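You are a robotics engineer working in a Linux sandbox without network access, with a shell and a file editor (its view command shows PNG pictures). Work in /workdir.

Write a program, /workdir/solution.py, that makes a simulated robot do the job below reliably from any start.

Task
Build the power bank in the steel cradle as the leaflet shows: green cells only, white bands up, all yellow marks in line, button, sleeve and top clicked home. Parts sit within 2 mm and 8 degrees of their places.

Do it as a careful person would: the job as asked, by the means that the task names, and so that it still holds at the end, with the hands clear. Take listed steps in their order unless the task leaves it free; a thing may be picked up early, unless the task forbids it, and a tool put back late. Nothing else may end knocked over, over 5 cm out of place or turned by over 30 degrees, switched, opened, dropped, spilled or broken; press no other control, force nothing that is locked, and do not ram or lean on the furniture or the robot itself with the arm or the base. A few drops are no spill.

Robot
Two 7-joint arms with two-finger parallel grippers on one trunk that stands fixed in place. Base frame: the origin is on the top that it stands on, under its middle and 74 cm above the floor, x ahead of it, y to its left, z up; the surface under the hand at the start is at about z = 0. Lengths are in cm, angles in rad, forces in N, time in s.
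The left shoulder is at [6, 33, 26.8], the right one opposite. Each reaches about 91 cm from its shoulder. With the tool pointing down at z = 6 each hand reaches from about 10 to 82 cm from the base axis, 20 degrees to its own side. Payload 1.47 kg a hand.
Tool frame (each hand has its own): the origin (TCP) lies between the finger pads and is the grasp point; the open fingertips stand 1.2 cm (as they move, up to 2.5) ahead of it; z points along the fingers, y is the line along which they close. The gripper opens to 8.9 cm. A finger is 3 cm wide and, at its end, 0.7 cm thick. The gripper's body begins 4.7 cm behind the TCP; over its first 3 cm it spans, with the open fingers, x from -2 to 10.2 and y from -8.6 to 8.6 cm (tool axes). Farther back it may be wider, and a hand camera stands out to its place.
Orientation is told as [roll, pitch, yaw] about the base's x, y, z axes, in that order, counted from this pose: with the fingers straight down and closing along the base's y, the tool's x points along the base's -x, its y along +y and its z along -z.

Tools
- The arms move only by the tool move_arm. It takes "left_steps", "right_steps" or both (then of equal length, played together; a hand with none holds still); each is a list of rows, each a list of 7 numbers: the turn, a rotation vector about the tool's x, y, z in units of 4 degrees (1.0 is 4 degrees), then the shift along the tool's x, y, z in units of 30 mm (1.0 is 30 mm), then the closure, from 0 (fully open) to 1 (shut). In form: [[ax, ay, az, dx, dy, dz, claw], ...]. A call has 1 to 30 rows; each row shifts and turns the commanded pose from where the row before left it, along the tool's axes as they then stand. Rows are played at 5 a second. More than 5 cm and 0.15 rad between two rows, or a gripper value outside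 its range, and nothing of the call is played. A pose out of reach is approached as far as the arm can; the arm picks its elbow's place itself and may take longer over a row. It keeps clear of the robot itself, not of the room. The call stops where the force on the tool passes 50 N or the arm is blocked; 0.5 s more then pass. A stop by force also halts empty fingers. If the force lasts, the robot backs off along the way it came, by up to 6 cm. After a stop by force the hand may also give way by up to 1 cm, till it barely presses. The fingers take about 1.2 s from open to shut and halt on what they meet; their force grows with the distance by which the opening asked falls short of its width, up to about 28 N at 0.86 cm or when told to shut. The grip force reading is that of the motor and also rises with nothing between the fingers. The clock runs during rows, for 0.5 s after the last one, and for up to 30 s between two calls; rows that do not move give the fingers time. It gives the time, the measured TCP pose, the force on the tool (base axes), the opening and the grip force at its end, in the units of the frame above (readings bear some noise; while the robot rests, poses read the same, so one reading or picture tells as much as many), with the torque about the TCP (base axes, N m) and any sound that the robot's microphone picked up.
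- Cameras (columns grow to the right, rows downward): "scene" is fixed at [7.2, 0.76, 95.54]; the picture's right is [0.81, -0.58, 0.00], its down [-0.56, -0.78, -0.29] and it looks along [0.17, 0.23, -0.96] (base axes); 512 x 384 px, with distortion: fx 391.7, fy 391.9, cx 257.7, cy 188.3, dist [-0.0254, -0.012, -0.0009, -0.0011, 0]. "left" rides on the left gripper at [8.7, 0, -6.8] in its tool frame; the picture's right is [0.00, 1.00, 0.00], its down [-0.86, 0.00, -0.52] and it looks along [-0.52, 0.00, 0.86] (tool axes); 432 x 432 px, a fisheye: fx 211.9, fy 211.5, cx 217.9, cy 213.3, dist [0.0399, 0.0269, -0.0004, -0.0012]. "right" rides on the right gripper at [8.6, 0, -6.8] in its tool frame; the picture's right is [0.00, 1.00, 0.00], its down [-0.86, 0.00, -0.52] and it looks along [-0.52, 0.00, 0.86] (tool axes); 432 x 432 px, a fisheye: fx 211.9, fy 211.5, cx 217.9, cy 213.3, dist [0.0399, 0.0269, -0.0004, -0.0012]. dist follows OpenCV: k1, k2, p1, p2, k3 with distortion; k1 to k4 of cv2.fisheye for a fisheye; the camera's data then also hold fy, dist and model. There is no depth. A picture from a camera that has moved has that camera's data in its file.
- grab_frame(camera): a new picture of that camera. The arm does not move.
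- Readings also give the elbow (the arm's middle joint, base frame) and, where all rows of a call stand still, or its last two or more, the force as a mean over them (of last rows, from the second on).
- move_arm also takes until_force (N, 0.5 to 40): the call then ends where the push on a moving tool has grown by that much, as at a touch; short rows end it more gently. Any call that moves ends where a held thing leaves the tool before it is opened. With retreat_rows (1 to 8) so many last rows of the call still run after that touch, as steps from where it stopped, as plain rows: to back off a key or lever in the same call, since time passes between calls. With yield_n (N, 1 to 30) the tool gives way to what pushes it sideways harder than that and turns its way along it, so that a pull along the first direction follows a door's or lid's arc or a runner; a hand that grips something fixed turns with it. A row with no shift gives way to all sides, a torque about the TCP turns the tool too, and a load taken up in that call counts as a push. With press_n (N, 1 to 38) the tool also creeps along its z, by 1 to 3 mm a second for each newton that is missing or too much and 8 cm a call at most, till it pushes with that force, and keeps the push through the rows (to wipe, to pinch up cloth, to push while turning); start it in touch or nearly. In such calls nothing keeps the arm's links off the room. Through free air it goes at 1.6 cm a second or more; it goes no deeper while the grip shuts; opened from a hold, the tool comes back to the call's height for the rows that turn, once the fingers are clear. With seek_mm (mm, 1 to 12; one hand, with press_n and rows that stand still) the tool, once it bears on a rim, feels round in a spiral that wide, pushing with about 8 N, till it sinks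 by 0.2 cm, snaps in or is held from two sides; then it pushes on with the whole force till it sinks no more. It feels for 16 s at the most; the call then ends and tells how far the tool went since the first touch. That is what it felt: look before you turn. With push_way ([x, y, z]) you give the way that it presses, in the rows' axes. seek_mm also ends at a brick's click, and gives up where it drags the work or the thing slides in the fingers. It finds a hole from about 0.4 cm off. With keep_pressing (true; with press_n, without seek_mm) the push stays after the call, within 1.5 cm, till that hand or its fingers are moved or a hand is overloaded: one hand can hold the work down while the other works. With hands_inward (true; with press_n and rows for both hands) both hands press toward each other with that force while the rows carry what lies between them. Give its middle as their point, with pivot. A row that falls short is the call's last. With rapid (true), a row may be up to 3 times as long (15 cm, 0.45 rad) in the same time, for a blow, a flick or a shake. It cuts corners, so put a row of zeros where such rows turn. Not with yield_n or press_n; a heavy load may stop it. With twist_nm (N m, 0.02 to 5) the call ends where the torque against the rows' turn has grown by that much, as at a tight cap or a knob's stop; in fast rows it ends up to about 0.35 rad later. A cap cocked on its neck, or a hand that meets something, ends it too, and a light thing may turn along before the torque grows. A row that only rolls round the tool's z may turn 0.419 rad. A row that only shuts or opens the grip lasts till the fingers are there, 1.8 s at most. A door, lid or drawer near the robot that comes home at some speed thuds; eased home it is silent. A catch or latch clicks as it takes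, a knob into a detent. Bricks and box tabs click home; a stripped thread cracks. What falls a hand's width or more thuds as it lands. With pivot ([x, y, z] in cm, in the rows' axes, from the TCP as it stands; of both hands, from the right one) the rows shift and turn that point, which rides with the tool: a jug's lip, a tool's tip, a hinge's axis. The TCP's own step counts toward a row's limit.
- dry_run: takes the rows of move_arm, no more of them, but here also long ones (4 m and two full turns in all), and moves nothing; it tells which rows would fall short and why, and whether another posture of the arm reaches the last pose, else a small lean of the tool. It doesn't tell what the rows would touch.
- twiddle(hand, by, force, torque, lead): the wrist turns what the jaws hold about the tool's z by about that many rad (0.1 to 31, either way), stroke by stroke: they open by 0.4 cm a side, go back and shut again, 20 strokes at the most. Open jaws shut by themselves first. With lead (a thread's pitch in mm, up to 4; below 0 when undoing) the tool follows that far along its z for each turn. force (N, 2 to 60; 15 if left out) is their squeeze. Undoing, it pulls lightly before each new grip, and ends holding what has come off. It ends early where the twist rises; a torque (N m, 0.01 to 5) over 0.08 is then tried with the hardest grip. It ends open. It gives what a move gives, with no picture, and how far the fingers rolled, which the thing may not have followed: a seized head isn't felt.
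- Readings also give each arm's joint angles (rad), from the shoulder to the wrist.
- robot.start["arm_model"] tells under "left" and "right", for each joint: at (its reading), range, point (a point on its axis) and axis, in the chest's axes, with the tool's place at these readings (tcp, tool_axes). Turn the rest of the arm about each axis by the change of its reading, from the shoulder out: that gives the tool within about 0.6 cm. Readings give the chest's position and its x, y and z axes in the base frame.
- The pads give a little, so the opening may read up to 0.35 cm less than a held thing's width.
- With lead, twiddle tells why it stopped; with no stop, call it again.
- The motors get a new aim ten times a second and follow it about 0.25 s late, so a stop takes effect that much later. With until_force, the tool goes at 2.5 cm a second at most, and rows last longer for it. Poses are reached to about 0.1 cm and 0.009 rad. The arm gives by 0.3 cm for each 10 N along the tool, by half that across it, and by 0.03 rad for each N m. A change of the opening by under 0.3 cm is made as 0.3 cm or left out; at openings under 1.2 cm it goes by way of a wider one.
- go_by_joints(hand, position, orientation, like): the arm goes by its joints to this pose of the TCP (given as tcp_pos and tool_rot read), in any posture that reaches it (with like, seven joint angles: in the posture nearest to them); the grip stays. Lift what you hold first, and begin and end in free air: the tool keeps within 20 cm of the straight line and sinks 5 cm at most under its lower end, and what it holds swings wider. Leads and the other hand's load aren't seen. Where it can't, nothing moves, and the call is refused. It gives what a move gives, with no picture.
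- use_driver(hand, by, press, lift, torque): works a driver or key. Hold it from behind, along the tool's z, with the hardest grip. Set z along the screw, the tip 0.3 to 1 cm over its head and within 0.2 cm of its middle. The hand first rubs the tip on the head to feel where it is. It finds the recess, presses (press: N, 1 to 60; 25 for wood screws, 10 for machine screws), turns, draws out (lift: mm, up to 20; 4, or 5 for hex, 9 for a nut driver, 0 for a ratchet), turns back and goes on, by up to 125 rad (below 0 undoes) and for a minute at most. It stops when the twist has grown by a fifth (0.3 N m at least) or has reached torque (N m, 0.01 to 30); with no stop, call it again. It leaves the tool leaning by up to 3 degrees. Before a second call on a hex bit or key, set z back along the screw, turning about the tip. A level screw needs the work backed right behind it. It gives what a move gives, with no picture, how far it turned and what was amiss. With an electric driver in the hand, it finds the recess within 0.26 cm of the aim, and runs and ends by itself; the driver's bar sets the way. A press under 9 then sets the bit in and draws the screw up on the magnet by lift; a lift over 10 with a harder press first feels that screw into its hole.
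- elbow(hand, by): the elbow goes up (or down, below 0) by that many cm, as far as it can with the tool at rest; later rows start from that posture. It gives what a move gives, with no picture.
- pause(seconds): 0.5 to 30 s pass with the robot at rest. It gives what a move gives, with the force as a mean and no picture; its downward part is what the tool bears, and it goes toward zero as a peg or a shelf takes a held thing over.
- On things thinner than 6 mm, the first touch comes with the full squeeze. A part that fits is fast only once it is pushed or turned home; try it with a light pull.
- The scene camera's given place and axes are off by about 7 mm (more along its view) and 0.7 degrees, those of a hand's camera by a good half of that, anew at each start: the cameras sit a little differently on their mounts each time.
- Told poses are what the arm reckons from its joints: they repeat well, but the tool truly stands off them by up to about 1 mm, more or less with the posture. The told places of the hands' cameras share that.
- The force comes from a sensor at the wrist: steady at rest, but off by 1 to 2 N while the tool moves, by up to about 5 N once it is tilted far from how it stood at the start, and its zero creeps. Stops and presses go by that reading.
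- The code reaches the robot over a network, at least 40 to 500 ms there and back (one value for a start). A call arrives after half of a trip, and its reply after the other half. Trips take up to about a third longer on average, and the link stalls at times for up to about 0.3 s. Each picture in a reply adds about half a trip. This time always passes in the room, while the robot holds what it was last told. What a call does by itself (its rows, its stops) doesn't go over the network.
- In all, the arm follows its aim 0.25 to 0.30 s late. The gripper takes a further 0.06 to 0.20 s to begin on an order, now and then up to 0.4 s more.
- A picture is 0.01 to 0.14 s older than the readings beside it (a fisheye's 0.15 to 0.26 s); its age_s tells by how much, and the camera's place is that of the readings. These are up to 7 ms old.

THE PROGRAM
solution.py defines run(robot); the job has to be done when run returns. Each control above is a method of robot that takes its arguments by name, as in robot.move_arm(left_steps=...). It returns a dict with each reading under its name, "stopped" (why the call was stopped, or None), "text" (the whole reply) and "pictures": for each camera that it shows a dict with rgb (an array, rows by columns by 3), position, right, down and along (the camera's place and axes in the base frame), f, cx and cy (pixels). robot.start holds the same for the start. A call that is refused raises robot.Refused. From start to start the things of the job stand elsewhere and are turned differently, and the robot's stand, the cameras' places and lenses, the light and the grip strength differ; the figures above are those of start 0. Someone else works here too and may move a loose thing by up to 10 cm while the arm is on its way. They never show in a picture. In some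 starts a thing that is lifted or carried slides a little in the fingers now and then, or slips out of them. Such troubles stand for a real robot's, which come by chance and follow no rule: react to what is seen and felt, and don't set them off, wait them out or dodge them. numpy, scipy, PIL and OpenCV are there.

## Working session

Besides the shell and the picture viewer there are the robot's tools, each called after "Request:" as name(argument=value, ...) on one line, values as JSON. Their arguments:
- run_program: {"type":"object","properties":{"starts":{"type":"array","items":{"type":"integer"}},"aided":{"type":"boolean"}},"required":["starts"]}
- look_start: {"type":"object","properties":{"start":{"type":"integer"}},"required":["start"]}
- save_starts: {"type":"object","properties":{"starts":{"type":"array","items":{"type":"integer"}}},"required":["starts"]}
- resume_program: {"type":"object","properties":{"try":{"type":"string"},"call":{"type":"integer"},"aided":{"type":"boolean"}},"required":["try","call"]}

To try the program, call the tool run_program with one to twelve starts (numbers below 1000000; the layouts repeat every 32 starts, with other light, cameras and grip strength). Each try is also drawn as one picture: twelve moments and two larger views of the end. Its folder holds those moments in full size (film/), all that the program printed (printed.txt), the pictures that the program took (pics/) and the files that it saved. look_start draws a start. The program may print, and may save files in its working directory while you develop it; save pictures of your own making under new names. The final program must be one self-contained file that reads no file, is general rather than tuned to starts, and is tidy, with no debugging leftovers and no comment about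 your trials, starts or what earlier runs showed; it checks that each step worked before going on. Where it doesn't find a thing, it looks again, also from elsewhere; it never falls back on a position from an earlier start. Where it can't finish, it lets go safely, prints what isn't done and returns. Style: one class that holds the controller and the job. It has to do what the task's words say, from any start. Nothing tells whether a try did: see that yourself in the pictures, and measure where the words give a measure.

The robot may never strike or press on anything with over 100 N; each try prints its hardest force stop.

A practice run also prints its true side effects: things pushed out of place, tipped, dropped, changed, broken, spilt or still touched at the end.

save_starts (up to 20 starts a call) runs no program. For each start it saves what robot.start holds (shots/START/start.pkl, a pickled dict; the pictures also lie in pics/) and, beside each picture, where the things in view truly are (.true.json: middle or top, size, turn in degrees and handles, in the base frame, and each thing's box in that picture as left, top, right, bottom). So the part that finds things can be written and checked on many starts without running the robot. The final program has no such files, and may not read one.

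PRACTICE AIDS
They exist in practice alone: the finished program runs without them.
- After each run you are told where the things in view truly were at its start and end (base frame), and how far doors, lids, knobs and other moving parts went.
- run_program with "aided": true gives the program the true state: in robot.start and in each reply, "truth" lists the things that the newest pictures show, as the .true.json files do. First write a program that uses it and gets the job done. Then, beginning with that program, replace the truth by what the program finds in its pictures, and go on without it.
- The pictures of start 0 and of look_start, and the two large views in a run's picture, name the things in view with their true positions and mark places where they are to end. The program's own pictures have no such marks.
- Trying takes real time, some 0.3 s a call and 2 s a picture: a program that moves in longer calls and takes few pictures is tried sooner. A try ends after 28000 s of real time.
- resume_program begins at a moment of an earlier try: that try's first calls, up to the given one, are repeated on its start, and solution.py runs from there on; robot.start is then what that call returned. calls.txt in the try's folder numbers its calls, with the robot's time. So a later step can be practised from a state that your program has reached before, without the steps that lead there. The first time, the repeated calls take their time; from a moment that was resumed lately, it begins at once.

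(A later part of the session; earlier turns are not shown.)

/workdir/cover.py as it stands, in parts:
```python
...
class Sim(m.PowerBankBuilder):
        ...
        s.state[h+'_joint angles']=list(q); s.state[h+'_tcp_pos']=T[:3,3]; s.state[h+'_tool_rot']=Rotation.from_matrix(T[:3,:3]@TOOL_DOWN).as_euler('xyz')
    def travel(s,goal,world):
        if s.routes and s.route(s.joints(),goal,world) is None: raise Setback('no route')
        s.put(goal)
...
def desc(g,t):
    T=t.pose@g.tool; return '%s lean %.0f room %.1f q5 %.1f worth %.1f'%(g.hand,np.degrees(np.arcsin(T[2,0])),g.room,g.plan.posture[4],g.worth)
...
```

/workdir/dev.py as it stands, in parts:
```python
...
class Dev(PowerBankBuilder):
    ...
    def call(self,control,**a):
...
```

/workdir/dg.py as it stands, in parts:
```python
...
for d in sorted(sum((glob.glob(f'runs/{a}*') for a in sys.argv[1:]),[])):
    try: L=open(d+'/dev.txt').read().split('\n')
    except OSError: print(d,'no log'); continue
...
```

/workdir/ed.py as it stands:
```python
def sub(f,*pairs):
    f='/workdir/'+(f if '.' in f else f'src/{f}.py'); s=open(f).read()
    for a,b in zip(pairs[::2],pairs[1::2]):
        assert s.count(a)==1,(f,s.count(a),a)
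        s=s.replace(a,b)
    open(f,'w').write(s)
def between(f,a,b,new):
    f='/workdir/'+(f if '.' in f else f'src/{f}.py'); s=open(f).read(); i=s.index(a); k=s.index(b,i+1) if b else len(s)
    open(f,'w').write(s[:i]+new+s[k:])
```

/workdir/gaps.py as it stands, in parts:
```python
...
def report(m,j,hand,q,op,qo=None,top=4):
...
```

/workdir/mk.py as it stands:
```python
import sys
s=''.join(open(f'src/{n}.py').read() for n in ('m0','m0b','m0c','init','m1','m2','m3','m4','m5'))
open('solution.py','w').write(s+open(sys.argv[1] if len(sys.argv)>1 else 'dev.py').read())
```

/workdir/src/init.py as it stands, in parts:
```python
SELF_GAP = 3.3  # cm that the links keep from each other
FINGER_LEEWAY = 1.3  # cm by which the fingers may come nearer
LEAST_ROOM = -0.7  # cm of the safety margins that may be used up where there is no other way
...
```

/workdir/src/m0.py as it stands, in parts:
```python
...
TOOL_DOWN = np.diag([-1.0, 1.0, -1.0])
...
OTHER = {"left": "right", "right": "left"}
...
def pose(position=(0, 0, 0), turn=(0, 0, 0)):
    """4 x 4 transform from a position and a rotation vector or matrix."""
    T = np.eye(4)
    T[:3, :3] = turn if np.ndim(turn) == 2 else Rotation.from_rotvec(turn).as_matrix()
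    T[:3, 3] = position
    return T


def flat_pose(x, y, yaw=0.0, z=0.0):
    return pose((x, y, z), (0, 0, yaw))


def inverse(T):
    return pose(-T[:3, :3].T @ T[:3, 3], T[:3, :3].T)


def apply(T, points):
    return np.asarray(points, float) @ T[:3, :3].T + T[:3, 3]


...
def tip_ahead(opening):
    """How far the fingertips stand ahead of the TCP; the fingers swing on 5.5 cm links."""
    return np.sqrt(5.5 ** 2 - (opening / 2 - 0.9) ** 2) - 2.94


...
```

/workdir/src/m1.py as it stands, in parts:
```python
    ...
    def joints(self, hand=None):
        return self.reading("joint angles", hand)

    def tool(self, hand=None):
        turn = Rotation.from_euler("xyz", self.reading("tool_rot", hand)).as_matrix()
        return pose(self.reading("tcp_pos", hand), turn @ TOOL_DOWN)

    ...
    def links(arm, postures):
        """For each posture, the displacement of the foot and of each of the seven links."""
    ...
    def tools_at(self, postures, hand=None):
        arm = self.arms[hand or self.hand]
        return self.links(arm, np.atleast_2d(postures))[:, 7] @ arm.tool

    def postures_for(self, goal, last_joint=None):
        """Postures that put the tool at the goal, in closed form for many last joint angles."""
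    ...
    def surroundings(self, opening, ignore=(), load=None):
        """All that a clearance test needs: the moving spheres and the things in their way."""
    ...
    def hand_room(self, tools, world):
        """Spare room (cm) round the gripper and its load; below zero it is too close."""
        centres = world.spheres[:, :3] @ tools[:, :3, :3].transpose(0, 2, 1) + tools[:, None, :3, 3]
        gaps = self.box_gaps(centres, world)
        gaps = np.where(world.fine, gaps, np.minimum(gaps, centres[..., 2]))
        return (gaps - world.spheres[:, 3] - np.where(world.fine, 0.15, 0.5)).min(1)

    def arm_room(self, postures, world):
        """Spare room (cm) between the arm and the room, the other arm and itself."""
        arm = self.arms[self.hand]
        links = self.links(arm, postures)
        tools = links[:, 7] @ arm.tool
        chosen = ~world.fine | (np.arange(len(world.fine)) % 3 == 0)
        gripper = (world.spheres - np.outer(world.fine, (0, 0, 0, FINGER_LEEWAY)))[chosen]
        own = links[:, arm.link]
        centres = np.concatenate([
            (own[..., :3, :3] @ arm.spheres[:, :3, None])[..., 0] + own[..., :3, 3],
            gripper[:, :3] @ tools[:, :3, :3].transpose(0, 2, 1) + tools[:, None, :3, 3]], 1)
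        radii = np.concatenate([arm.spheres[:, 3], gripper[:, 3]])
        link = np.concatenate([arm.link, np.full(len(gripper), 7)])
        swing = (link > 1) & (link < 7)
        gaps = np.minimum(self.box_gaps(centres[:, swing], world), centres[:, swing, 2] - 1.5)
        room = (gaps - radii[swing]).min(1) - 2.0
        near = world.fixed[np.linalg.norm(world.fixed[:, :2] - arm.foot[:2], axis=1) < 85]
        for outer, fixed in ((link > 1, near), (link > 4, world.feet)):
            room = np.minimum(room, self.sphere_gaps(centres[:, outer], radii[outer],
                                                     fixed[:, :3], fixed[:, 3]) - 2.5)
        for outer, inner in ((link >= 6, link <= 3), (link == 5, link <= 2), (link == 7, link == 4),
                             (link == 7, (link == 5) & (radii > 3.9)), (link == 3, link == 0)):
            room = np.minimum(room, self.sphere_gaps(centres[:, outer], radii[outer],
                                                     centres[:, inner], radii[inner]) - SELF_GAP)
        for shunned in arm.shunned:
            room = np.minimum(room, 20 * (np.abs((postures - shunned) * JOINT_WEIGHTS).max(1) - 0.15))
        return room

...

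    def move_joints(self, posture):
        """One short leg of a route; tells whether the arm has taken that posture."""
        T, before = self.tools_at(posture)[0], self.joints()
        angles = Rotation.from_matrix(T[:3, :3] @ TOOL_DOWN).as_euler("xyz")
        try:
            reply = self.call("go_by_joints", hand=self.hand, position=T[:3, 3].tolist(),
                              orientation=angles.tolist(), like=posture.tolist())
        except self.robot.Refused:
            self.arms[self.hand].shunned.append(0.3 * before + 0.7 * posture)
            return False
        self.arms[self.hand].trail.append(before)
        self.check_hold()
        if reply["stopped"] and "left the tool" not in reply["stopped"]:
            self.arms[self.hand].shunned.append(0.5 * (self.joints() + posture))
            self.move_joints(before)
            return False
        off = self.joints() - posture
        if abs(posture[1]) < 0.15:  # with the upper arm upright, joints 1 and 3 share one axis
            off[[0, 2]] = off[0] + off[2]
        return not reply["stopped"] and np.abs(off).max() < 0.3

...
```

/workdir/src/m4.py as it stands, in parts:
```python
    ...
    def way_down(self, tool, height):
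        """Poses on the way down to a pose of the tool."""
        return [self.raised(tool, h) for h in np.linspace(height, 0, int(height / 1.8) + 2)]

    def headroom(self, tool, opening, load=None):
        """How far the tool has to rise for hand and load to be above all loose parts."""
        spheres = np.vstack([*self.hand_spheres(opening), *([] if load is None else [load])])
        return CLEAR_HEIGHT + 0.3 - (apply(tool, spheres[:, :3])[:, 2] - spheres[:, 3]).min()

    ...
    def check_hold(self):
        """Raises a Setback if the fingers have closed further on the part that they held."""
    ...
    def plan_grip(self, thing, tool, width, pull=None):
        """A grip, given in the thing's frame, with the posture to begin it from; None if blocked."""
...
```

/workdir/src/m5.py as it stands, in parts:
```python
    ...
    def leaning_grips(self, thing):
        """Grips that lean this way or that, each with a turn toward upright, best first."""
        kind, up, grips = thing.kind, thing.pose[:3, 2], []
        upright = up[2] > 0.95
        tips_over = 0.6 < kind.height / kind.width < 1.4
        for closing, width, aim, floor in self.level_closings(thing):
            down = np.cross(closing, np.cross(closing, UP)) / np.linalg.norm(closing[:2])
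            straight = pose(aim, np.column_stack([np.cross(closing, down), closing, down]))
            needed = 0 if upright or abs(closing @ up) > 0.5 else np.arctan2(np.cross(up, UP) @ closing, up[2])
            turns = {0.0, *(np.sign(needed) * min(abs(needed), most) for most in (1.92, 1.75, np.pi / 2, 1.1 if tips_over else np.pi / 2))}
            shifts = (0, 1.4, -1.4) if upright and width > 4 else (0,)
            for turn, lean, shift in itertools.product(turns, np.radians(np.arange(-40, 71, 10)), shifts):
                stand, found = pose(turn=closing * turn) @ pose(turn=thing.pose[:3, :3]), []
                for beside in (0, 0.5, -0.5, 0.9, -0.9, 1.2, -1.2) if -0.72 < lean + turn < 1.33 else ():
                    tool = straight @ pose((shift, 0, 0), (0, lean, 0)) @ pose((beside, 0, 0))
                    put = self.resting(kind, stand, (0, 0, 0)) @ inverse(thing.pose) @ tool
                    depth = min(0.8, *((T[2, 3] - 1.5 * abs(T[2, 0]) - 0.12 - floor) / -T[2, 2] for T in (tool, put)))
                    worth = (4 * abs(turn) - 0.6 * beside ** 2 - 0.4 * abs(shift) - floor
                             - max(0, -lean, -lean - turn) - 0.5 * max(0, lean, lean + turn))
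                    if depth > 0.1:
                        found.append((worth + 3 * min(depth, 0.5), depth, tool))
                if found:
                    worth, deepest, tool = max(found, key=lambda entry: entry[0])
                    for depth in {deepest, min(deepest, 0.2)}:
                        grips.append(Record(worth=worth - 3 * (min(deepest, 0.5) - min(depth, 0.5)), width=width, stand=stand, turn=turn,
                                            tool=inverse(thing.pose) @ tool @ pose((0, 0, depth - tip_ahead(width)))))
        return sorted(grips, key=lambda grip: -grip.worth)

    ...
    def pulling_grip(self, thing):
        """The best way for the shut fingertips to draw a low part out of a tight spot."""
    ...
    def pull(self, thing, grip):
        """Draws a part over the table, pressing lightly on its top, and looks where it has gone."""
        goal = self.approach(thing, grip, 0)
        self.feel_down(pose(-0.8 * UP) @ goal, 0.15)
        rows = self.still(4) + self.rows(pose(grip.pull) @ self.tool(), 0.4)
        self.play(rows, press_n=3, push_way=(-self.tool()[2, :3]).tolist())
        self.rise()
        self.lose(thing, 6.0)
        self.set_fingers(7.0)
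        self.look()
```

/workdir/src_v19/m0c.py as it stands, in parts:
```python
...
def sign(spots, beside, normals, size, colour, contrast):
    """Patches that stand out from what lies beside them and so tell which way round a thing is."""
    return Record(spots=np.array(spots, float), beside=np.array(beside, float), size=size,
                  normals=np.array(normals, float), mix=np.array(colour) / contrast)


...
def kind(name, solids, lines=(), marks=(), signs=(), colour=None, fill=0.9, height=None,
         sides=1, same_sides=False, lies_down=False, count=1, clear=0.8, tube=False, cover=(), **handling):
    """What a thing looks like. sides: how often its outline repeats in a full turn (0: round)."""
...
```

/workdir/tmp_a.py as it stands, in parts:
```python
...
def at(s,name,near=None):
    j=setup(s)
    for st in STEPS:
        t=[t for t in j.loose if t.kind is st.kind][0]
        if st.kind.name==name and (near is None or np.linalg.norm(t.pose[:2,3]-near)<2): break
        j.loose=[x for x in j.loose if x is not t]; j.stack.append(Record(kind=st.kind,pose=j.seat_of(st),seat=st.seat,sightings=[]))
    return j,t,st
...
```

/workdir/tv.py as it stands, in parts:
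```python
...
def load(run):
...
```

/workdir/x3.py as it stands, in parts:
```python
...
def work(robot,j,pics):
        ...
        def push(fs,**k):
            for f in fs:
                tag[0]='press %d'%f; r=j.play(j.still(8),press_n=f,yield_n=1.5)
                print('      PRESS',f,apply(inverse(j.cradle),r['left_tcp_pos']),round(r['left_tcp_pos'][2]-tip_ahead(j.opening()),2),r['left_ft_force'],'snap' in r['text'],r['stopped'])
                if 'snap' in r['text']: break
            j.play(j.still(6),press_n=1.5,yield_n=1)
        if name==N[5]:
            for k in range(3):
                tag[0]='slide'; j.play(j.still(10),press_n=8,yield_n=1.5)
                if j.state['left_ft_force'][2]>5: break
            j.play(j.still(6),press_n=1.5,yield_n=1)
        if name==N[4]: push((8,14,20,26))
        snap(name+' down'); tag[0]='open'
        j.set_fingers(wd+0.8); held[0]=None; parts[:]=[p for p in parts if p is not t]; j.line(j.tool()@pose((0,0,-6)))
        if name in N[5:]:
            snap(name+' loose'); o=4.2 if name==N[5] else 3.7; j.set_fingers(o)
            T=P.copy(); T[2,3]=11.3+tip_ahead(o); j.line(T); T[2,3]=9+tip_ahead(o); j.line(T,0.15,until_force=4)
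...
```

View /workdir/v/a.png

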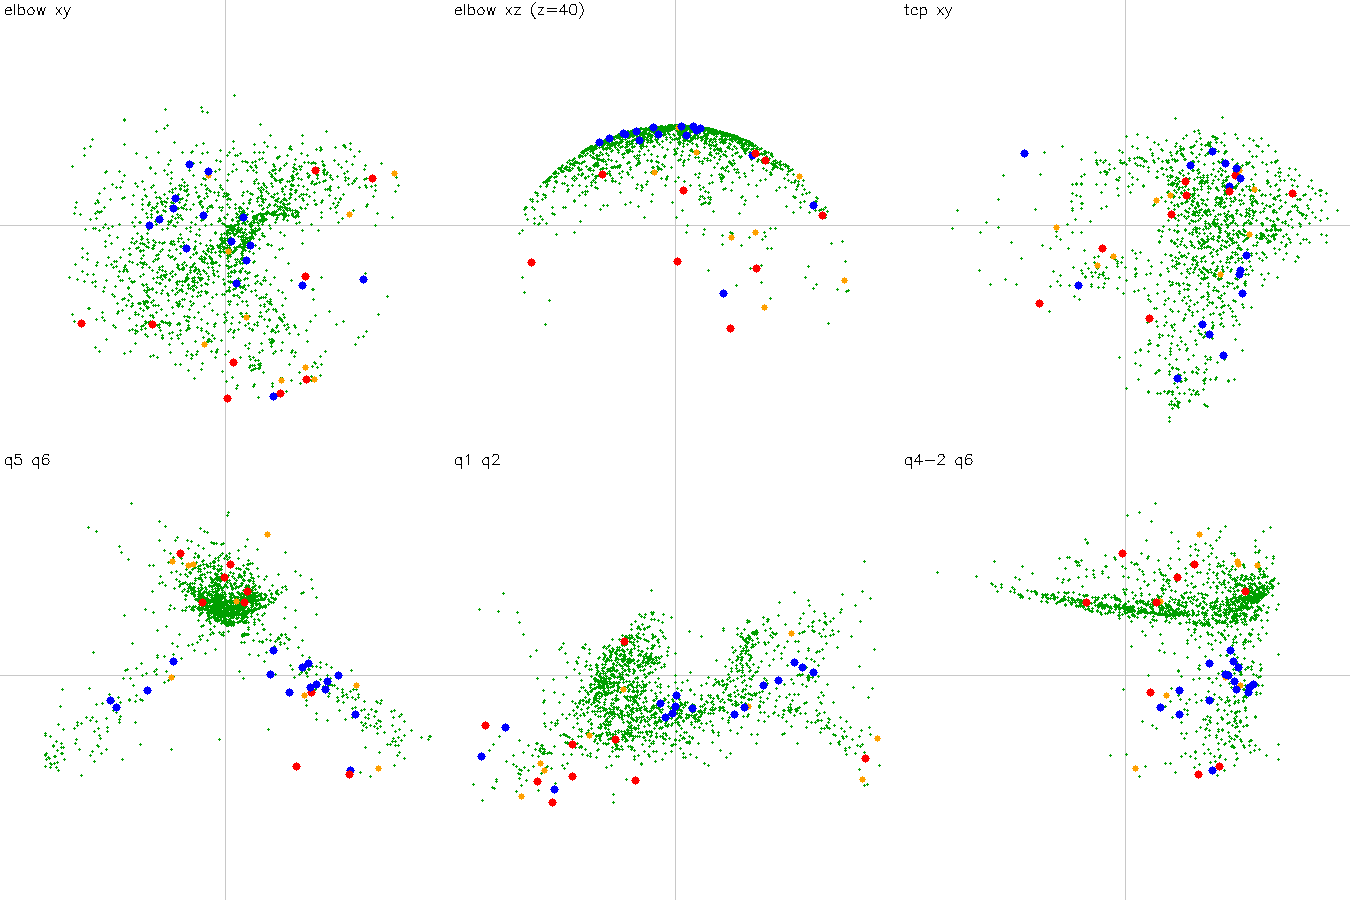

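```bash
cd /workdir && cp -r src src_v22 && cat ed.py && cat tmp_a.py tmp_b.py && python3 - <<'E'
import pickle,numpy as np
s=pickle.load(open('shots/0/start.pkl','rb')); print(s['arm_model']['left']['range'])
M=pickle.load(open('moves.pkl','rb'))
q=np.array([x['q'] for x in M if x['q'] is not None and x['run'] not in('019_start248','022_start1016')])
print(np.percentile(abs(q[:,0]+q[:,2]),[50,90,95,98,99,100]))
E
```

```text
def sub(f,*pairs):
    f='/workdir/'+(f if '.' in f else f'src/{f}.py'); s=open(f).read()
    for a,b in zip(pairs[::2],pairs[1::2]):
        assert s.count(a)==1,(f,s.count(a),a)
        s=s.replace(a,b)
    open(f,'w').write(s)
def between(f,a,b,new):
    f='/workdir/'+(f if '.' in f else f'src/{f}.py'); s=open(f).read(); i=s.index(a); k=s.index(b,i+1) if b else len(s)
    open(f,'w').write(s[:i]+new+s[k:])
from cover import *
def at(s,name,near=None):
    j=setup(s)
    for st in STEPS:
        t=[t for t in j.loose if t.kind is st.kind][0]
        if st.kind.name==name and (near is None or np.linalg.norm(t.pose[:2,3]-near)<2): break
        j.loose=[x for x in j.loose if x is not t]; j.stack.append(Record(kind=st.kind,pose=j.seat_of(st),seat=st.seat,sightings=[]))
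    return j,t,st
if __name__=='__main__':
  for a in eval(sys.argv[1]):
    j,t,st=at(*a); print('##',a,t.pose[:2,3],j.arms['left'].rest,j.arms['right'].rest)
    for j.hand in ('left','right'):
        t0=time.time(); g=j.building_grip(t,st); print(' direct',g and desc(g,t))
        g=j.pulling_grip(t); print(' pull',g and (desc(g,t),g.pull),'%.0fs'%(time.time()-t0))
        g=j.turning_grip(t); t1=time.time()
        p=g and j.route(j.arms[j.hand].rest,g.plan.posture,j.surroundings(g.width+1.4))
        print(' move',g and (desc(g,t),g.plan.posture,g.goal[:3,2]),'%.0fs'%(t1-t0),'route',p and len(p),'%.0fs'%(time.time()-t1),flush=True)
from tmp_a import *
from gaps import report
for a in eval(sys.argv[1]):
  j,t,st=at(*a); print('##',a,t.pose[:2,3],np.degrees(yaw_of(t.pose)),[(x.kind.name,x.pose[:2,3]) for x in j.loose if x is not t and np.linalg.norm(x.pose[:2,3]-t.pose[:2,3])<16])
  for j.hand in ('left','right'):
    res=[]
    for o in j.leaning_grips(t):
        goal=t.pose@o.tool; w=j.surroundings(o.width+1.4,ignore=[t]); way=j.way_down(goal,max(4,j.headroom(goal,o.width+1.4)))
        hr=j.hand_room(np.array(way),w).min()
        if hr<0: continue
        best=9
        for T in (way[0],way[len(way)//2],way[-2],way[-1]):
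            Q=j.postures_for(T)
            if not len(Q): best=-9; break
            r=j.arm_room(Q[::3],w)
            if r.max()<best: best=r.max(); q=Q[::3][r.argmax()]
        if best>-2.5: res.append((best,'lean %.0f dir %s worth %.1f'%(np.degrees(np.arcsin(goal[2,0])),goal[:2,1],o.worth),q,o.width))
    for b,s,q,wd in sorted(res,key=lambda e:-e[0])[:4]: print(j.hand,'%.1f'%b,s,q,report(m,j,j.hand,q,wd+1.4,j.arms[OTHER[j.hand]].rest,3))
[[-3.05433, 3.05433], [-2.02458, 2.05949], [-3.05433, 3.05433], [-0.05236, 3.15905], [-3.05433, 3.05433], [-1.65806, 3.10669], [-3.05433, 3.05433]]
[0.3135  1.3503  1.5933  2.18672 2.50093 3.992  ]
```

```bash
cd /workdir && python3 - <<'E'
from ed import *
sub('m1','''        room = (gaps - radii[swing]).min(1) - 2.0
''','''        room = (gaps - radii[swing] - np.where(link[swing] < 5, ELBOW_GAP, WRIST_GAP)).min(1)
        room = np.minimum(room, self.handiness(postures, links))
''','''    def arm_room(self, postures, world):''','''    def handiness(self, postures, links):
        """How far (about cm) postures are from a low elbow, a wound-up shoulder or a raised tool."""
        arm = self.arms[self.hand]
        elbow = links[:, 4, 2] @ np.r_[arm.points[3], 1]
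        tools = links[:, 7] @ arm.tool
        return np.min([elbow - np.interp(postures[:, 3], (1.0, 1.8), (33, 42)),
                       15 * (2.5 - np.abs(postures[:, 0] + postures[:, 2])),
                       30 * (-tools[:, 2, 2] - 0.1), tools[:, 0, 3] + 12], axis=0)

    def arm_room(self, postures, world):''')
sub('init','''FINGER_LEEWAY = 1.3''','''ELBOW_GAP, WRIST_GAP = 4.0, 2.0  # cm that these keep from the room
FINGER_LEEWAY = 1.3''')
sub('m5','press_n=3,','press_n=8,')
between('m1','    def move_joints(','    def travel(','''    def move_joints(self, posture, halvings=2):
        """One short leg of a route; tells whether the arm has taken that posture."""
        T, before = self.tools_at(posture)[0], self.joints()
        angles = Rotation.from_matrix(T[:3, :3] @ TOOL_DOWN).as_euler("xyz")
        try:
            reply = self.call("go_by_joints", hand=self.hand, position=T[:3, 3].tolist(),
                              orientation=angles.tolist(), like=posture.tolist())
        except self.robot.Refused:
            if halvings:
                return all(self.move_joints(part, halvings - 1) for part in ((before + posture) / 2, posture))
            self.arms[self.hand].shunned.append(posture)
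            return False
        self.arms[self.hand].trail.append(before)
        self.check_hold()
        if reply["stopped"] and "left the tool" not in reply["stopped"]:
            self.arms[self.hand].shunned.append(0.5 * (self.joints() + posture))
            self.move_joints(before)
            return False
        off = self.joints() - posture
        if abs(posture[1]) < 0.15:  # with the upper arm upright, joints 1 and 3 share one axis
            off[[0, 2]] = off[0] + off[2]
        return not reply["stopped"] and np.abs(off).max() < 0.3

''')
E
python3 mk.py; (python3 cover.py 0 2 5 6 8 12 13 17 > c1.txt 2>&1 &); timeout 570 python3 cover.py 24 30 18 20 21 23 31 > c2.txt 2>&1; cat c1.txt c2.txt | cut -c1-200
```

```text
0 [32.6 27. ] 68s rests [36.01 32.99 48.  ] [ 35.99 -33.01  48.  ] 
    shell at [-18.   -9.4] base [23.2 45. ]: MOVE left lean 20 room 3.3 q5 -0.1 worth 1.4 4s 
    shell at [-12.5   7. ] base [39.6 39.5]: direct left lean -0 room 3.4 q5 0.3 worth 3.2 1s 
    board at [ -3.  -11.1] base [21.5 30. ]: direct right lean 0 room 0.4 q5 -0.1 worth 1.3 1s 
    button at [-17.2   1.5] base [34.1 44.2]: direct left lean 0 room 3.4 q5 0.1 worth 3.0 3s 
    top at [3.4 9.3] base [41.9 23.6]: MOVE left lean 0 room 4.0 q5 0.1 worth 1.0 4s 
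    top at [-12.5   7. ] base [39.6 39.5]: direct left lean 0 room 3.2 q5 0.1 worth 3.5 1s
2 [32.6 27. ] 46s rests [36. 33. 48.] [ 35.98 -33.    48.  ] 
    shell at [  4.3 -17.1] base [15.5 22.7]: direct right lean 0 room 0.8 q5 -0.1 worth 1.9 1s 
    cell at [ 8.6 -9.4] base [23.2 18.4]: direct left lean 0 room 1.5 q5 0.3 worth 2.9 7s 
    top at [ 14.5 -29.3] base [ 3.3 12.5]: direct right lean 0 room 0.9 q5 -0.5 worth 1.9 1s
5 [32.6 27. ] 52s rests [35.99 33.01 48.  ] [ 35.97 -32.99  48.  ] 
    board at [ 10.9 -27.6] base [ 5.  16.1]: MOVE left lean 20 room 1.4 q5 -0.7 worth 0.6 6s 
    board at [-12.5   7. ] base [39.6 39.5]: direct left lean -0 room 3.7 q5 -0.1 worth 3.3 1s 
    top at [  9.6 -10.8] base [21.8 17.4]: direct right lean 0 room 0.9 q5 -0.1 worth 2.7 2s
6 [32.6 47. ] 83s rests [32.33 18.63 48.  ] [ 36.   -32.99  48.  ] 
    sleeve at [-22.8  -6.9] base [25.7 69.8]: MOVE left lean -10 room 2.1 q5 -0.1 worth 1.0 6s 
    sleeve at [-12.5  -8. ] base [24.6 59.5]: direct left lean 0 room 4.0 q5 0.1 worth 3.5 4s
8 [32.6 27. ] 140s rests [32.33 18.61 48.  ] [ 35.99 -33.01  48.  ] 
    cell at [  3.3 -23.1] base [ 9.5 23.7]: MOVE left lean 70 room 1.0 q5 -0.1 worth 0.4 24s 
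    cell at [-12.5   1. ] base [33.6 39.5]: direct left lean -0 room 3.9 q5 0.1 worth 3.4 4s 
    cell at [-12.3 -17.6] base [15.  39.3]: MOVE left lean -30 room 1.3 q5 0.1 worth 0.8 26s 
    cell at [-18.5   4. ] base [36.6 45.5]: direct left lean 0 room 3.1 q5 0.3 worth 3.4 3s 
    board at [ 16.  -27.6] base [ 5. 11.]: MOVE left lean -10 room 0.8 q5 2.4 worth -1.8 15s 
    board at [-18.5   4. ] base [36.6 45.5]: direct left lean 0 room 1.9 q5 0.3 worth 3.0 1s
12 [32.6 47. ] 50s rests [32.33 18.62 48.  ] [ 35.99 -33.    48.  ] 
    shell at [  9.4 -13.7] base [18.9 37.6]: direct left lean 0 room 0.8 q5 2.5 worth 1.9 5s
13 [32.6 27. ] 71s rests [32.32 18.62 48.  ] [ 35.98 -33.    48.  ] 
    shell at [ -3.8 -13.6] base [19.  30.8]: MOVE left lean -30 room 2.6 q5 0.2 worth 0.9 9s 
    shell at [-6.5 10. ] base [42.6 33.5]: direct left lean 0 room 3.2 q5 0.2 worth 3.4 1s 
    unseen cell 
    board at [-11.7 -13.6] base [19.  38.7]: MOVE left lean 0 room 0.9 q5 -2.3 worth -0.8 14s 
    board at [-12.5   7. ] base [39.6 39.5]: direct left lean -0 room 2.4 q5 0.7 worth 3.2 0s
24 [32.6 27. ] 219s rests [32.32 18.61 48.  ] [ 35.98 -33.01  48.  ] 
    cap at [ -1.3 -17.5] base [15.1 28.3]: PULL left lean -35 room 0.9 q5 0.2 worth -0.6[ 4.62 -1.91  0.  ] 
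    cap at [  0.61 -12.88] base [19.72 26.39]: MOVE left lean 40 room 1.3 q5 -0.1 worth -0.2 12s 
    cap at [-12.5  -2. ] base [30.6 39.5]: direct left lean -0 room 2.3 q5 0.0 worth 3.2 1s 
    board at [  6.9 -29.5] base [ 3.1 20.1]: PULL left lean -35 room 1.3 q5 0.6 worth 0.4[-1.91 -4.62  0.  ] 
    board at [ 11.52 -31.41] base [ 1.19 15.48]: PULL left lean 55 room 1.3 q5 0.8 worth 1.0[ 3.54 -3.54  0.  ] 
    board at [ 15.05 -27.88] base [ 4.72 11.95]: direct right lean 0 room 0.3 q5 -0.2 worth 0.7 17s 
    button at [  7.4 -11.8] base [20.8 19.6]: direct left lean 0 room 2.4 q5 2.5 worth 2.1 15s 
    top at [-20.2 -11. ] base [21.6 47.2]: MOVE left lean 0 room 0.8 q5 0.2 worth 0.2 7s 
    top at [-15.5   4. ] base [36.6 42.5]: direct left lean -0 room 2.8 q5 0.2 worth 3.4 1s
30 [22.6 27. ] 120s rests [35.99 33.   48.  ] [ 35.99 -33.    48.  ] 
    cell at [ 4.3 -8.7] base [13.9 22.7]: direct left lean 0 room 0.7 q5 -2.4 worth 1.6 4s 
    cell at [11.5 -5.4] base [17.2 15.5]: direct right lean 0 room 2.7 q5 -0.1 worth 3.0 11s 
    cell at [-6.4 11.3] base [33.9 33.4]: direct left lean 0 room 2.6 q5 0.1 worth 2.0 3s 
    cap at [  4.4 -20.7] base [ 1.9 22.6]: MOVE left lean 50 room 0.9 q5 -0.1 worth -1.2 16s 
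    cap at [11.5 10. ] base [32.6 15.5]: direct left lean 0 room 1.6 q5 -0.2 worth 2.2 3s 
    board at [-21.1   3.8] base [26.4 48.1]: MOVE left lean -10 room 2.8 q5 0.6 worth 1.0 5s 
    board at [11.5 10. ] base [32.6 15.5]: direct right lean -0 room 4.0 q5 -0.1 worth 3.0 1s 
    sleeve at [-12.8   0.7] base [23.3 39.8]: direct left lean 0 room 1.6 q5 -2.3 worth 1.5 15s
18 [32.6 37. ] 124s rests [32.33 18.62 48.  ] [ 35.98 -33.    48.  ] 
    cell at [ 13.3 -30.6] base [ 2.  23.7]: MOVE left lean -30 room 0.8 q5 0.2 worth 0.1 26s 
    cell at [-18.5   1. ] base [33.6 55.5]: direct left lean 0 room 3.6 q5 0.0 worth 3.5 4s 
    cap at [  1.6 -10. ] base [22.6 35.4]: direct left lean 0 room -0.1 q5 2.6 worth -0.0 20s
```

```bash
cd /workdir && tail -n +30 c1.txt | cut -c1-200; (python3 cover.py 21 23 31 > c1.txt 2>&1 &) ; cat > tmp_i.py <<'E'
from tmp_a import *
from gaps import report
def parts(j,Q,w):
    """which constraint binds"""
    import copy
    out={}
    w0=Record(**vars(w)); w0.into=w.into[:1].copy(); w0.into[0,:3,3]+=500; w0.half=w.half[:1]
    far=np.array([[0,0,500,1.]])
    a=Record(**vars(w0)); a.feet=far; a.fixed=np.array([[6,33,500,1.]]); out['self']=j.arm_room(Q,a)
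    a=Record(**vars(w)); a.feet=far; a.fixed=np.array([[6,33,500,1.]]); out['box']=j.arm_room(Q,a)
    a=Record(**vars(w0)); a.fixed=np.array([[6,33,500,1.]]); out['feet']=j.arm_room(Q,a)
    a=Record(**vars(w0)); a.feet=far; out['fixed']=j.arm_room(Q,a)
    return ' '.join('%s %.1f'%(k,v[0]) for k,v in out.items())
for a in eval(sys.argv[1]):
  j,t,st=at(*a); print('##',a,t.pose[:2,3],[(x.kind.name,x.pose[:2,3]) for x in j.loose if x is not t and np.linalg.norm(x.pose[:2,3]-t.pose[:2,3])<16])
  for j.hand in ('left','right'):
    res=[]
    for o in j.leaning_grips(t):
        goal=t.pose@o.tool; w=j.surroundings(o.width+1.4,ignore=[t]); way=j.way_down(goal,max(4,j.headroom(goal,o.width+1.4)))
        hr=j.hand_room(np.array(way),w).min()
        if hr<0: continue
        best=9
        for k,T in enumerate((way[0],way[-1])):
            Q=j.postures_for(T)
            if not len(Q): best=-9; break
            r=j.arm_room(Q[::3],w)
            if r.max()<best: best=r.max(); q=Q[::3][r.argmax()]; kk=k
        if best>-2.5: res.append((best,'at %d lean %.0f z %s'%(kk,np.degrees(np.arcsin(goal[2,0])),goal[:2,2]),q,o.width,w))
    for b,s,q,wd,w in sorted(res,key=lambda e:-e[0])[:9]: print(j.hand,'%.1f'%b,s,q,parts(j,q[None],w),'|',report(m,j,j.hand,q,wd+1.4,j.arms[OTHER[j.hand]].rest,2))
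E
python3 tmp_i.py "[(20,'button')]" | cut -c1-250
```

```text
    shell at [-6.5 10. ] base [42.6 33.5]: direct left lean 0 room 3.2 q5 0.2 worth 3.4 1s 
    unseen cell 
    board at [-11.7 -13.6] base [19.  38.7]: MOVE left lean 0 room 0.9 q5 -2.3 worth -0.8 14s 
    board at [-12.5   7. ] base [39.6 39.5]: direct left lean -0 room 2.4 q5 0.7 worth 3.2 0s
## (20, 'button') [ 4.8 40.7] [('top', array([16.7, 37.6]))]
left -0.5 at 1 lean 60 z [ 0.37 -0.78] [ 0.68 -0.28 -2.66  2.7  -0.05  1.24 -3.  ] self -0.5 box -0.5 feet -0.5 fixed -0.5 | 1.0 pad-L0 z3  8.7 L3-L0 z27
left -0.7 at 1 lean 70 z [ 0.6  -0.72] [ 0.61 -0.47 -2.79  2.58 -0.01  1.34 -2.98] self -0.7 box -0.7 feet -0.7 fixed -0.7 | 1.0 pad-L0 z3  8.7 L3-L0 z27
left -0.8 at 1 lean -40 z [-0.06 -0.64] [ 0.77 -0.72 -2.19  2.6   2.55 -0.96 -2.44] self -0.7 box -0.7 feet -0.8 fixed -0.7 | 0.5 pad-L0 z3  8.3 L6-L0 z15
left -0.9 at 1 lean 60 z [ 0.37 -0.78] [ 0.69 -0.29 -2.66  2.71 -0.05  1.23 -3.  ] self -0.9 box -0.9 feet -0.9 fixed -0.9 | 0.7 pad-L0 z3  8.7 L3-L0 z27
left -0.9 at 1 lean -40 z [-0.06 -0.64] [ 1.2   0.21 -2.73  3.    0.03  1.03 -0.12] self -0.9 box -0.9 feet -0.9 fixed -0.9 | 0.3 pad-L0 z3  6.5 L5-L2 z40
left -1.1 at 1 lean 60 z [ 0.56 -0.66] [ 0.52 -0.27 -2.69  2.72  0.02  1.22 -3.  ] self -0.9 box -0.9 feet -1.1 fixed -0.9 | 0.7 pad-L0 z3  8.7 L3-L0 z27
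left -1.2 at 1 lean -40 z [ 0.11 -0.63] [ 0.51 -0.8  -2.1   2.6   2.53 -0.98 -2.31] self -1.1 box -1.1 feet -1.2 fixed -1.1 | 0.9 pad-L0 z3  8.4 L6-L0 z15
left -1.2 at 0 lean 60 z [ 0.15 -0.85] [-0.42 -0.2  -1.34  2.68 -0.11  1.57 -2.98] self 0.1 box -1.2 feet -0.3 fixed 0.1 | 2.0 pad-L0 z11  5.0 G[ 9  0 -8]-L1 z27
left -1.2 at 1 lean 70 z [ 0.6  -0.72] [ 0.54 -0.48 -2.74  2.59 -0.03  1.32 -2.95] self -1.2 box -1.2 feet -1.2 fixed -1.2 | 0.5 pad-L0 z3  8.7 L3-L0 z27
```

```bash
cd /workdir && python3 - <<'E'
from ed import *
sub('m5','''                    if depth > 0.1:
                        found.append((worth + 3 * min(depth, 0.5), depth, tool))
''','''                    corners = apply(tool, [(x, y, depth) for x in (-1.5, 1.5) for y in (-1 - width / 2, 1 + width / 2)])
                    cramped = max(0, 9.5 - np.linalg.norm(corners[:, None, :2] - feet, axis=2).min())
                    if depth > 0.1:
                        found.append((worth + 3 * min(depth, 0.5) - 1.5 * cramped, depth, tool))
''','''        upright = up[2] > 0.95
        tips_over''','''        upright, feet = up[2] > 0.95, [arm.foot[:2] for arm in self.arms.values()]
        tips_over''')
E
python3 mk.py; python3 tmp_i.py "[(20,'button')]" | cut -c1-250; cat c1.txt | cut -c1-200
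```

```text
## (20, 'button') [ 4.8 40.7] [('top', array([16.7, 37.6]))]
left -0.3 at 1 lean 60 z [ 0.37 -0.78] [ 0.7  -0.29 -2.68  2.69 -0.05  1.24 -3.  ] self -0.3 box -0.3 feet -0.3 fixed -0.3 | 1.3 pad-L0 z3  8.7 L3-L0 z27
left -0.5 at 1 lean -40 z [-0.06 -0.64] [ 1.17  0.2  -2.7   2.99  0.04  1.04 -0.12] self -0.5 box -0.5 feet -0.5 fixed -0.5 | 0.7 pad-L0 z3  6.7 L5-L2 z40
left -0.6 at 1 lean -40 z [-0.06 -0.64] [ 1.17  0.2  -2.7   2.99  0.04  1.03 -0.12] self -0.6 box -0.6 feet -0.6 fixed -0.6 | 0.7 pad-L0 z3  6.7 L5-L2 z40
left -0.7 at 1 lean 70 z [ 0.6  -0.72] [ 0.61 -0.47 -2.79  2.58 -0.01  1.34 -2.98] self -0.7 box -0.7 feet -0.7 fixed -0.7 | 1.0 pad-L0 z3  8.7 L3-L0 z27
left -0.8 at 1 lean 60 z [ 0.56 -0.66] [ 0.37 -0.31 -2.55  2.71 -0.03  1.22 -2.95] self -0.7 box -0.7 feet -0.8 fixed -0.7 | 0.9 pad-L0 z3  8.7 L3-L0 z27
left -0.9 at 1 lean -10 z [-0.02 -0.17] [ 0.01  0.42 -1.92  2.97 -2.54 -0.57  2.11] self -0.7 box -0.7 feet -0.9 fixed -0.7 | 2.2 pad-L0 z3  2.6 L6-L0 z15
left -0.9 at 1 lean -40 z [ 0.11 -0.63] [ 0.52 -0.8  -2.11  2.59  2.52 -0.98 -2.31] self -0.9 box -0.9 feet -0.9 fixed -0.9 | 1.1 pad-L0 z3  8.7 L6-L0 z15
left -0.9 at 1 lean -40 z [ 0.11 -0.63] [ 0.84  0.21 -2.52  2.98  0.15  1.04 -0.12] self -0.9 box -0.9 feet -0.9 fixed -0.9 | 1.1 pad-L0 z3  6.8 L5-L2 z40
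left -1.0 at 1 lean -10 z [ 0.03 -0.17] [-0.09  0.38 -1.92  2.97 -2.56 -0.56  2.29] self -0.6 box -0.6 feet -1.0 fixed -0.6 | 2.6 pad-L0 z3  2.7 L6-L0 z15
21 [32.6 27. ] 66s rests [36.01 33.   48.  ] [ 35.99 -33.    48.  ] 
    shell at [ 20.6 -20.5] base [12.1  6.4]: direct left lean 0 room 0.8 q5 0.5 worth 2.4 1s 
    board at [ 5.1 -9.2] base [23.4 21.9]: direct right lean 0 room 1.2 q5 -0.1 worth 2.4 1s 
    button at [-12.7  -8.7] base [23.9 39.7]: direct left lean 0 room 2.3 q5 -2.4 worth 2.0 13s
23 [32.6 47. ] 73s rests [32.34 18.61 48.  ] [ 35.99 -33.    48.  ] 
    cell at [  4.  -22.6] base [10. 43.]: MOVE left lean -30 room 1.7 q5 0.0 worth 0.9 16s 
    cell at [-15.5 -14. ] base [18.6 62.5]: direct left lean 0 room 4.0 q5 -0.0 worth 3.5 5s

    board at [ 12.3 -13. ] base [19.6 34.7]: MOVE left lean -10 room 1.7 q5 2.5 worth -1.3 20s 
    board at [-12.5  -8. ] base [24.6 59.5]: direct left lean -0 room 4.0 q5 0.0 worth 3.5 1s
```

```bash
cd /workdir && python3 - <<'E'
from ed import *
between('m5','''        for i in sorted(np.flatnonzero(free), key''','''    def pull(''','''        slants = [((0, lean, 0), (1.4 * np.sign(lean), 0)) for lean in np.radians((-35, -15, 15, 35, 55))]
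        slants += [((lean, 0, 0), (0, -0.6 * np.sign(lean))) for lean in np.radians((-45, -30, 30, 45))]
        for i in sorted(np.flatnonzero(free), key=lambda i: -gaps[i, -1]):
            spot = face.mean(0) + ways[i] * max(0, 0.3 * np.ptp(face @ ways[i]) - 0.4)
            for yaw, (turn, edge) in itertools.product(np.arange(12) * np.pi / 6, slants):
                tool = pose(spot) @ flat_pose(0, 0, yaw) @ pose(turn=TOOL_DOWN) @ pose(turn=turn)
                tool = inverse(thing.pose) @ tool @ pose((*edge, -tip_ahead(0)))
                grip = self.plan_grip(thing, tool, 0, 5 * ways[i])
                if grip:
                    grip.worth = -1.5 + 0.2 * gaps[i, -1] - grip.cost / 4 - 1.5 * max(0, 1 - grip.room)
                    grips.append(grip)
            if sum(grip.room > 0.5 for grip in grips) > 5:
                break
        return max(grips, key=lambda grip: grip.worth, default=None)

''')
E
python3 mk.py; cat > tmp_j.py <<'E'
from tmp_a import *
for a in eval(sys.argv[1]):
    j,t,st=at(*a)
    for j.hand in ('left','right'):
        t0=time.time(); g=j.pulling_grip(t); print(a,' pull',g and (desc(g,t),g.pull,g.goal[:3,2],g.goal[:3,1],g.plan.posture),'%.0fs'%(time.time()-t0))
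E
python3 tmp_j.py "[(20,'button'),(24,'cap'),(24,'board')]"; tail -n 8 c1.txt | cut -c1-200
```

```text
(20, 'button')  pull ('left lean 0 room -0.3 q5 -0.1 worth -3.7', array([-3.54,  3.54,  0.  ]), array([ 0.  , -0.71, -0.71]), array([-0.  ,  0.71, -0.71]), array([-1.32, -0.36, -0.31,  2.83, -0.11,  1.45,  1.63])) 68s
(20, 'button')  pull None 17s
(24, 'cap')  pull ('left lean 0 room 1.3 q5 0.1 worth -0.7', array([5., 0., 0.]), array([-0.35,  0.61, -0.71]), array([-0.35,  0.61,  0.71]), array([ 0.01, -0.45,  0.85,  2.8 ,  0.07,  1.41, -1.98])) 17s
(24, 'cap')  pull ('right lean 0 room 1.3 q5 1.3 worth -0.8', array([5., 0., 0.]), array([-0.35,  0.61, -0.71]), array([-0.35,  0.61,  0.71]), array([1.03, 0.44, 0.3 , 2.01, 1.28, 0.44, 2.76])) 22s
(24, 'board')  pull ('left lean 35 room 1.1 q5 -0.4 worth -0.4', array([-1.91, -4.62,  0.  ]), array([ 0.57, -0.  , -0.82]), array([-0., -1.,  0.]), array([ 2.49, -0.72, -0.06,  3.01, -0.43,  1.37,  2.64])) 10s
(24, 'board')  pull ('right lean 0 room 0.9 q5 1.2 worth -0.2', array([ 1.91, -4.62,  0.  ]), array([-0.61,  0.35, -0.71]), array([ 0.61, -0.35, -0.71]), array([ 1.15,  0.26,  0.23,  2.23,  1.15,  0.76, -0.6 ])) 47s
    cell at [-12.5  -8. ] base [24.6 59.5]: direct left lean -0 room 4.0 q5 0.3 worth 3.5 5s 
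    cap at [ 24.7 -19.9] base [12.7 22.3]: MOVE left lean 0 room 1.2 q5 2.5 worth -0.1 31s 
    cap at [-12.5  -8. ] base [24.6 59.5]: direct left lean -0 room 4.0 q5 -0.2 worth 3.5 1s 
    top at [-2.7 10. ] base [42.6 49.7]: MOVE left lean 10 room 4.0 q5 -0.2 worth 0.7 3s 
    top at [-12.5   7. ] base [39.6 59.5]: direct left lean -0 room 4.0 q5 -0.0 worth 3.3 1s

    board at [ 12.3 -13. ] base [19.6 34.7]: MOVE left lean -10 room 1.7 q5 2.5 worth -1.3 20s 
    board at [-12.5  -8. ] base [24.6 59.5]: direct left lean -0 room 4.0 q5 0.0 worth 3.5 1s
```

```bash
cd /workdir && for d in runs/*; do [ -f $d/dev.txt ] && grep -B3 -H "slipped out\|slid in" $d/dev.txt | grep -v "^--" | cut -c1-190 | sed 's/runs\///; s/\/dev.txt//'; done | grep -v "look_for\|stack \[" | head -50
```

```text
015_start107-[30 t60 p8]   held s0.39 [ 0.01 -0.    0.  ] [-0.02  0.45  0.11] shell err [-0.05  0.02 -0.01] -0.5 tilt 0/0
015_start107-[31 t64 p8]     move_arm  tcp [-19.52   1.19  12.61] foot 8.72 F [ 0.2 -0.1 -0.1] op 1.88 ['heard: thud', 'stopped in row 6 (left hand): the held thing left the too
015_start107-[31 t64 p8] LOSE shell [-19.53   1.21  10.52] 0 shell err [0.02 0.03 8.72] -0.3 tilt 0/0
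015_start107:Setback: the shell slipped out of the fingers.
015_start107-[50 t103 p13] == take left shell err [-0.02  0.11 -0.  ] -0.4 tilt 0/0 [-19.86   1.49   1.8 ] cost 1.9
015_start107-[64 t128 p17]   held s0.48 [ 0.06 -0.    0.01] [-0.02  0.85 -0.03] shell err [-0.07  0.05 -0.01] 0.2 tilt 1/0
015_start107-[67 t137 p17] LOSE shell [-0.03 -0.07 10.8 ] 0 shell err [19.72 -1.54  9.  ] 168.3 tilt 0/0
015_start107:Setback: the shell slipped out of the fingers.
015_start112-[124 t204 p30]   held s0.81 [-0.01  0.    0.01] [ 0.04 -0.07  0.01] cell err [-0.01 -0.   -0.06] 0.0 tilt 0/0
015_start112-[125 t206 p30]     move_arm  tcp [ 2.8  12.3  14.03] foot 6.26 F [ 0.2 -0.6  0.3] op 0.0 ['stopped in row 5 (left hand): the held thing left the tool']
015_start112-[125 t206 p30] LOSE cell [ 2.8  12.33  9.5 ] 0 cell err [-0.01  0.05  6.21] 0.0 tilt 0/0
015_start112:Setback: the cell slipped out of the fingers.
015_start203-[129 t214 p30]   held s0.90 [-0.02  0.   -0.  ] [-0.04  0.04 -0.02] cell err [ 0.01  0.05 -0.05] 0.0 tilt 0/0
015_start203-[130 t217 p30]     move_arm  tcp [ 12.09 -16.83  16.52] foot 8.83 F [-0.2  0.3 -0.1] op 0.0 ['stopped in row 6 (left hand): the held thing left the tool']
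015_start203-[130 t217 p30] LOSE cell [ 12.09 -16.8   12.09] 0 cell err [-0.02  0.04  8.78] 0.0 tilt 0/0
015_start203:Setback: the cell slipped out of the fingers.
015_start203-[186 t343 p43]   route 3 zmax 18 lean 70 cpu 0.1
015_start203-[187 t346 p43]     go_by_joints  tcp [ 10.24 -23.86  14.33] foot 11.25 F [0.  0.1 0.3] op 0.0 ['heard: thud', 'stopped (left hand): the held thing left the tool']
015_start203-[187 t346 p43] LOSE cell [ 11.12 -23.65  12.35] 0 cell err [-4.11 -5.21 11.45] 0.0 tilt 70/90
015_start203:Setback: the cell slipped out of the fingers.
019_start107-[97 t193 p22]   held s0.93 [-0.    0.01  0.  ] [0.02 0.01 0.  ] cell err [-0.01  0.03 -0.06] 0.0 tilt 0/0
019_start107-[99 t199 p22]     go_by_joints  tcp [ 6.97 -9.22 17.81] foot 10.05 F [0.1 0.  0. ] op 0.0 ['heard: thud', 'stopped (left hand): the held thing left the tool']
019_start107-[100 t202 p22] LOSE cell [ 6.99 -9.52 13.29] 0 cell err [-5.13  7.32  9.99] 0.0 tilt 3/0
019_start107:Setback: the cell slipped out of the fingers.
019_start107-[313 t606 p69]   held s0.57 [-0.02 -0.01 -0.  ] [ 0.   -0.01 -0.01] button err [ 0.01 -0.   -0.05] 0.0 tilt 0/0
019_start107-[315 t610 p69]     go_by_joints  tcp [-0.21 -1.81 14.47] foot 11.67 F [-0.1 -0.2  0.4] op 0.0 ['stopped (left hand): the held thing left the tool']
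019_start107-[316 t613 p69] LOSE button [-0.22 -0.91 12.23] 0 button err [ 8.72 20.32 11.63] 0.0 tilt 1/0
019_start107:Setback: the button slipped out of the fingers.
019_start232-[403 t971 p81]   route 5 zmax 16 lean 41 cpu 3.1
019_start232-[404 t978 p81]     go_by_joints  tcp [ 19.79 -23.38  11.71] foot 8.18 F [-0.6  0.8 -0.2] op 0.0 ['stopped (left hand): the held thing left the tool']
019_start232-[405 t980 p81] LOSE board [ 19.98 -22.86   8.94] 0 board err [4.29 4.88 8.15] 25.9 tilt 8/0
019_start232:Setback: the board slipped out of the fingers.
019_start242-[89 t169 p17]   route 4 zmax 21 lean 43 cpu 4.0
019_start242-[91 t177 p17]     go_by_joints  tcp [24.77  9.35 15.97] foot 9.86 F [ 0.4 -0.1  0.1] op 0.0 ['heard: thud', 'stopped (left hand): the held thing left the tool']
019_start242-[92 t180 p17] LOSE cell [25.48 11.97 12.43] 0 cell err [11.48  1.86  9.13] 0.0 tilt 38/0
019_start242:Setback: the cell slipped out of the fingers.
019_start244-[202 t366 p45]   held s0.79 [0.02 0.03 0.01] [ 0.09 -0.05  0.  ] cell err [ 0.09 -0.03 -0.06] 0.0 tilt 0/1
019_start244-[204 t372 p45]     go_by_joints  tcp [ 5.84  7.43 17.54] foot 9.76 F [ 0.8 -0.4  0.2] op 0.0 ['heard: thud', 'stopped (left hand): the held thing left the tool']
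019_start244-[205 t375 p45] LOSE cell [ 5.77  7.41 13.03] 0 cell err [4.74 6.33 7.84] 0.0 tilt 2/0
019_start244:Setback: the cell slipped out of the fingers.
019_start244-[258 t465 p57]   held s0.58 [0.02 0.02 0.01] [ 0.   -0.01 -0.01] cell err [ 0.08  0.08 -0.01] 0.0 tilt 90/90
019_start244-[259 t468 p57]     move_arm  tcp [-17.96   6.3   10.91] foot 9.66 F [-0.1  0.4 -0.4] op 1.32 ['stopped in row 6 (left hand): the held thing left the tool']
019_start244-[260 t471 p57] LOSE cell [-17.92   6.29   9.63] 0 cell err [0.16 0.03 8.75] 0.0 tilt 90/90
019_start244:Setback: the cell slipped out of the fingers.
019_start244-[282 t509 p63]   held s0.73 [ 0.04 -0.    0.02] [-0.    0.12  0.2 ] cell err [-0.04 -0.   -0.02] 0.0 tilt 90/90
019_start244-[283 t512 p63]     move_arm  tcp [-17.53   5.22  11.4 ] foot 9.64 F [-0.3  0.5 -0.7] op 0.0 ['stopped in row 6 (left hand): the held thing left the tool']
019_start244-[284 t515 p63] LOSE cell [-17.54   5.29   9.63] 0 cell err [-0.16 -0.03  8.74] 0.0 tilt 90/90
019_start244:Setback: the cell slipped out of the fingers.
022_start1000-[66 t157 p16]   held s0.77 [-0.01 -0.04  0.01] [-0.04 -0.1   0.  ] cell err [-0.02 -0.02 -0.06] 0.0 tilt 0/1
022_start1000-[67 t160 p16]     move_arm  tcp [ 8.67  4.05 13.65] foot 5.80 F [-0.2  0.5  0. ] op 0.0 ['stopped in row 5 (left hand): the held thing left the tool']
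```

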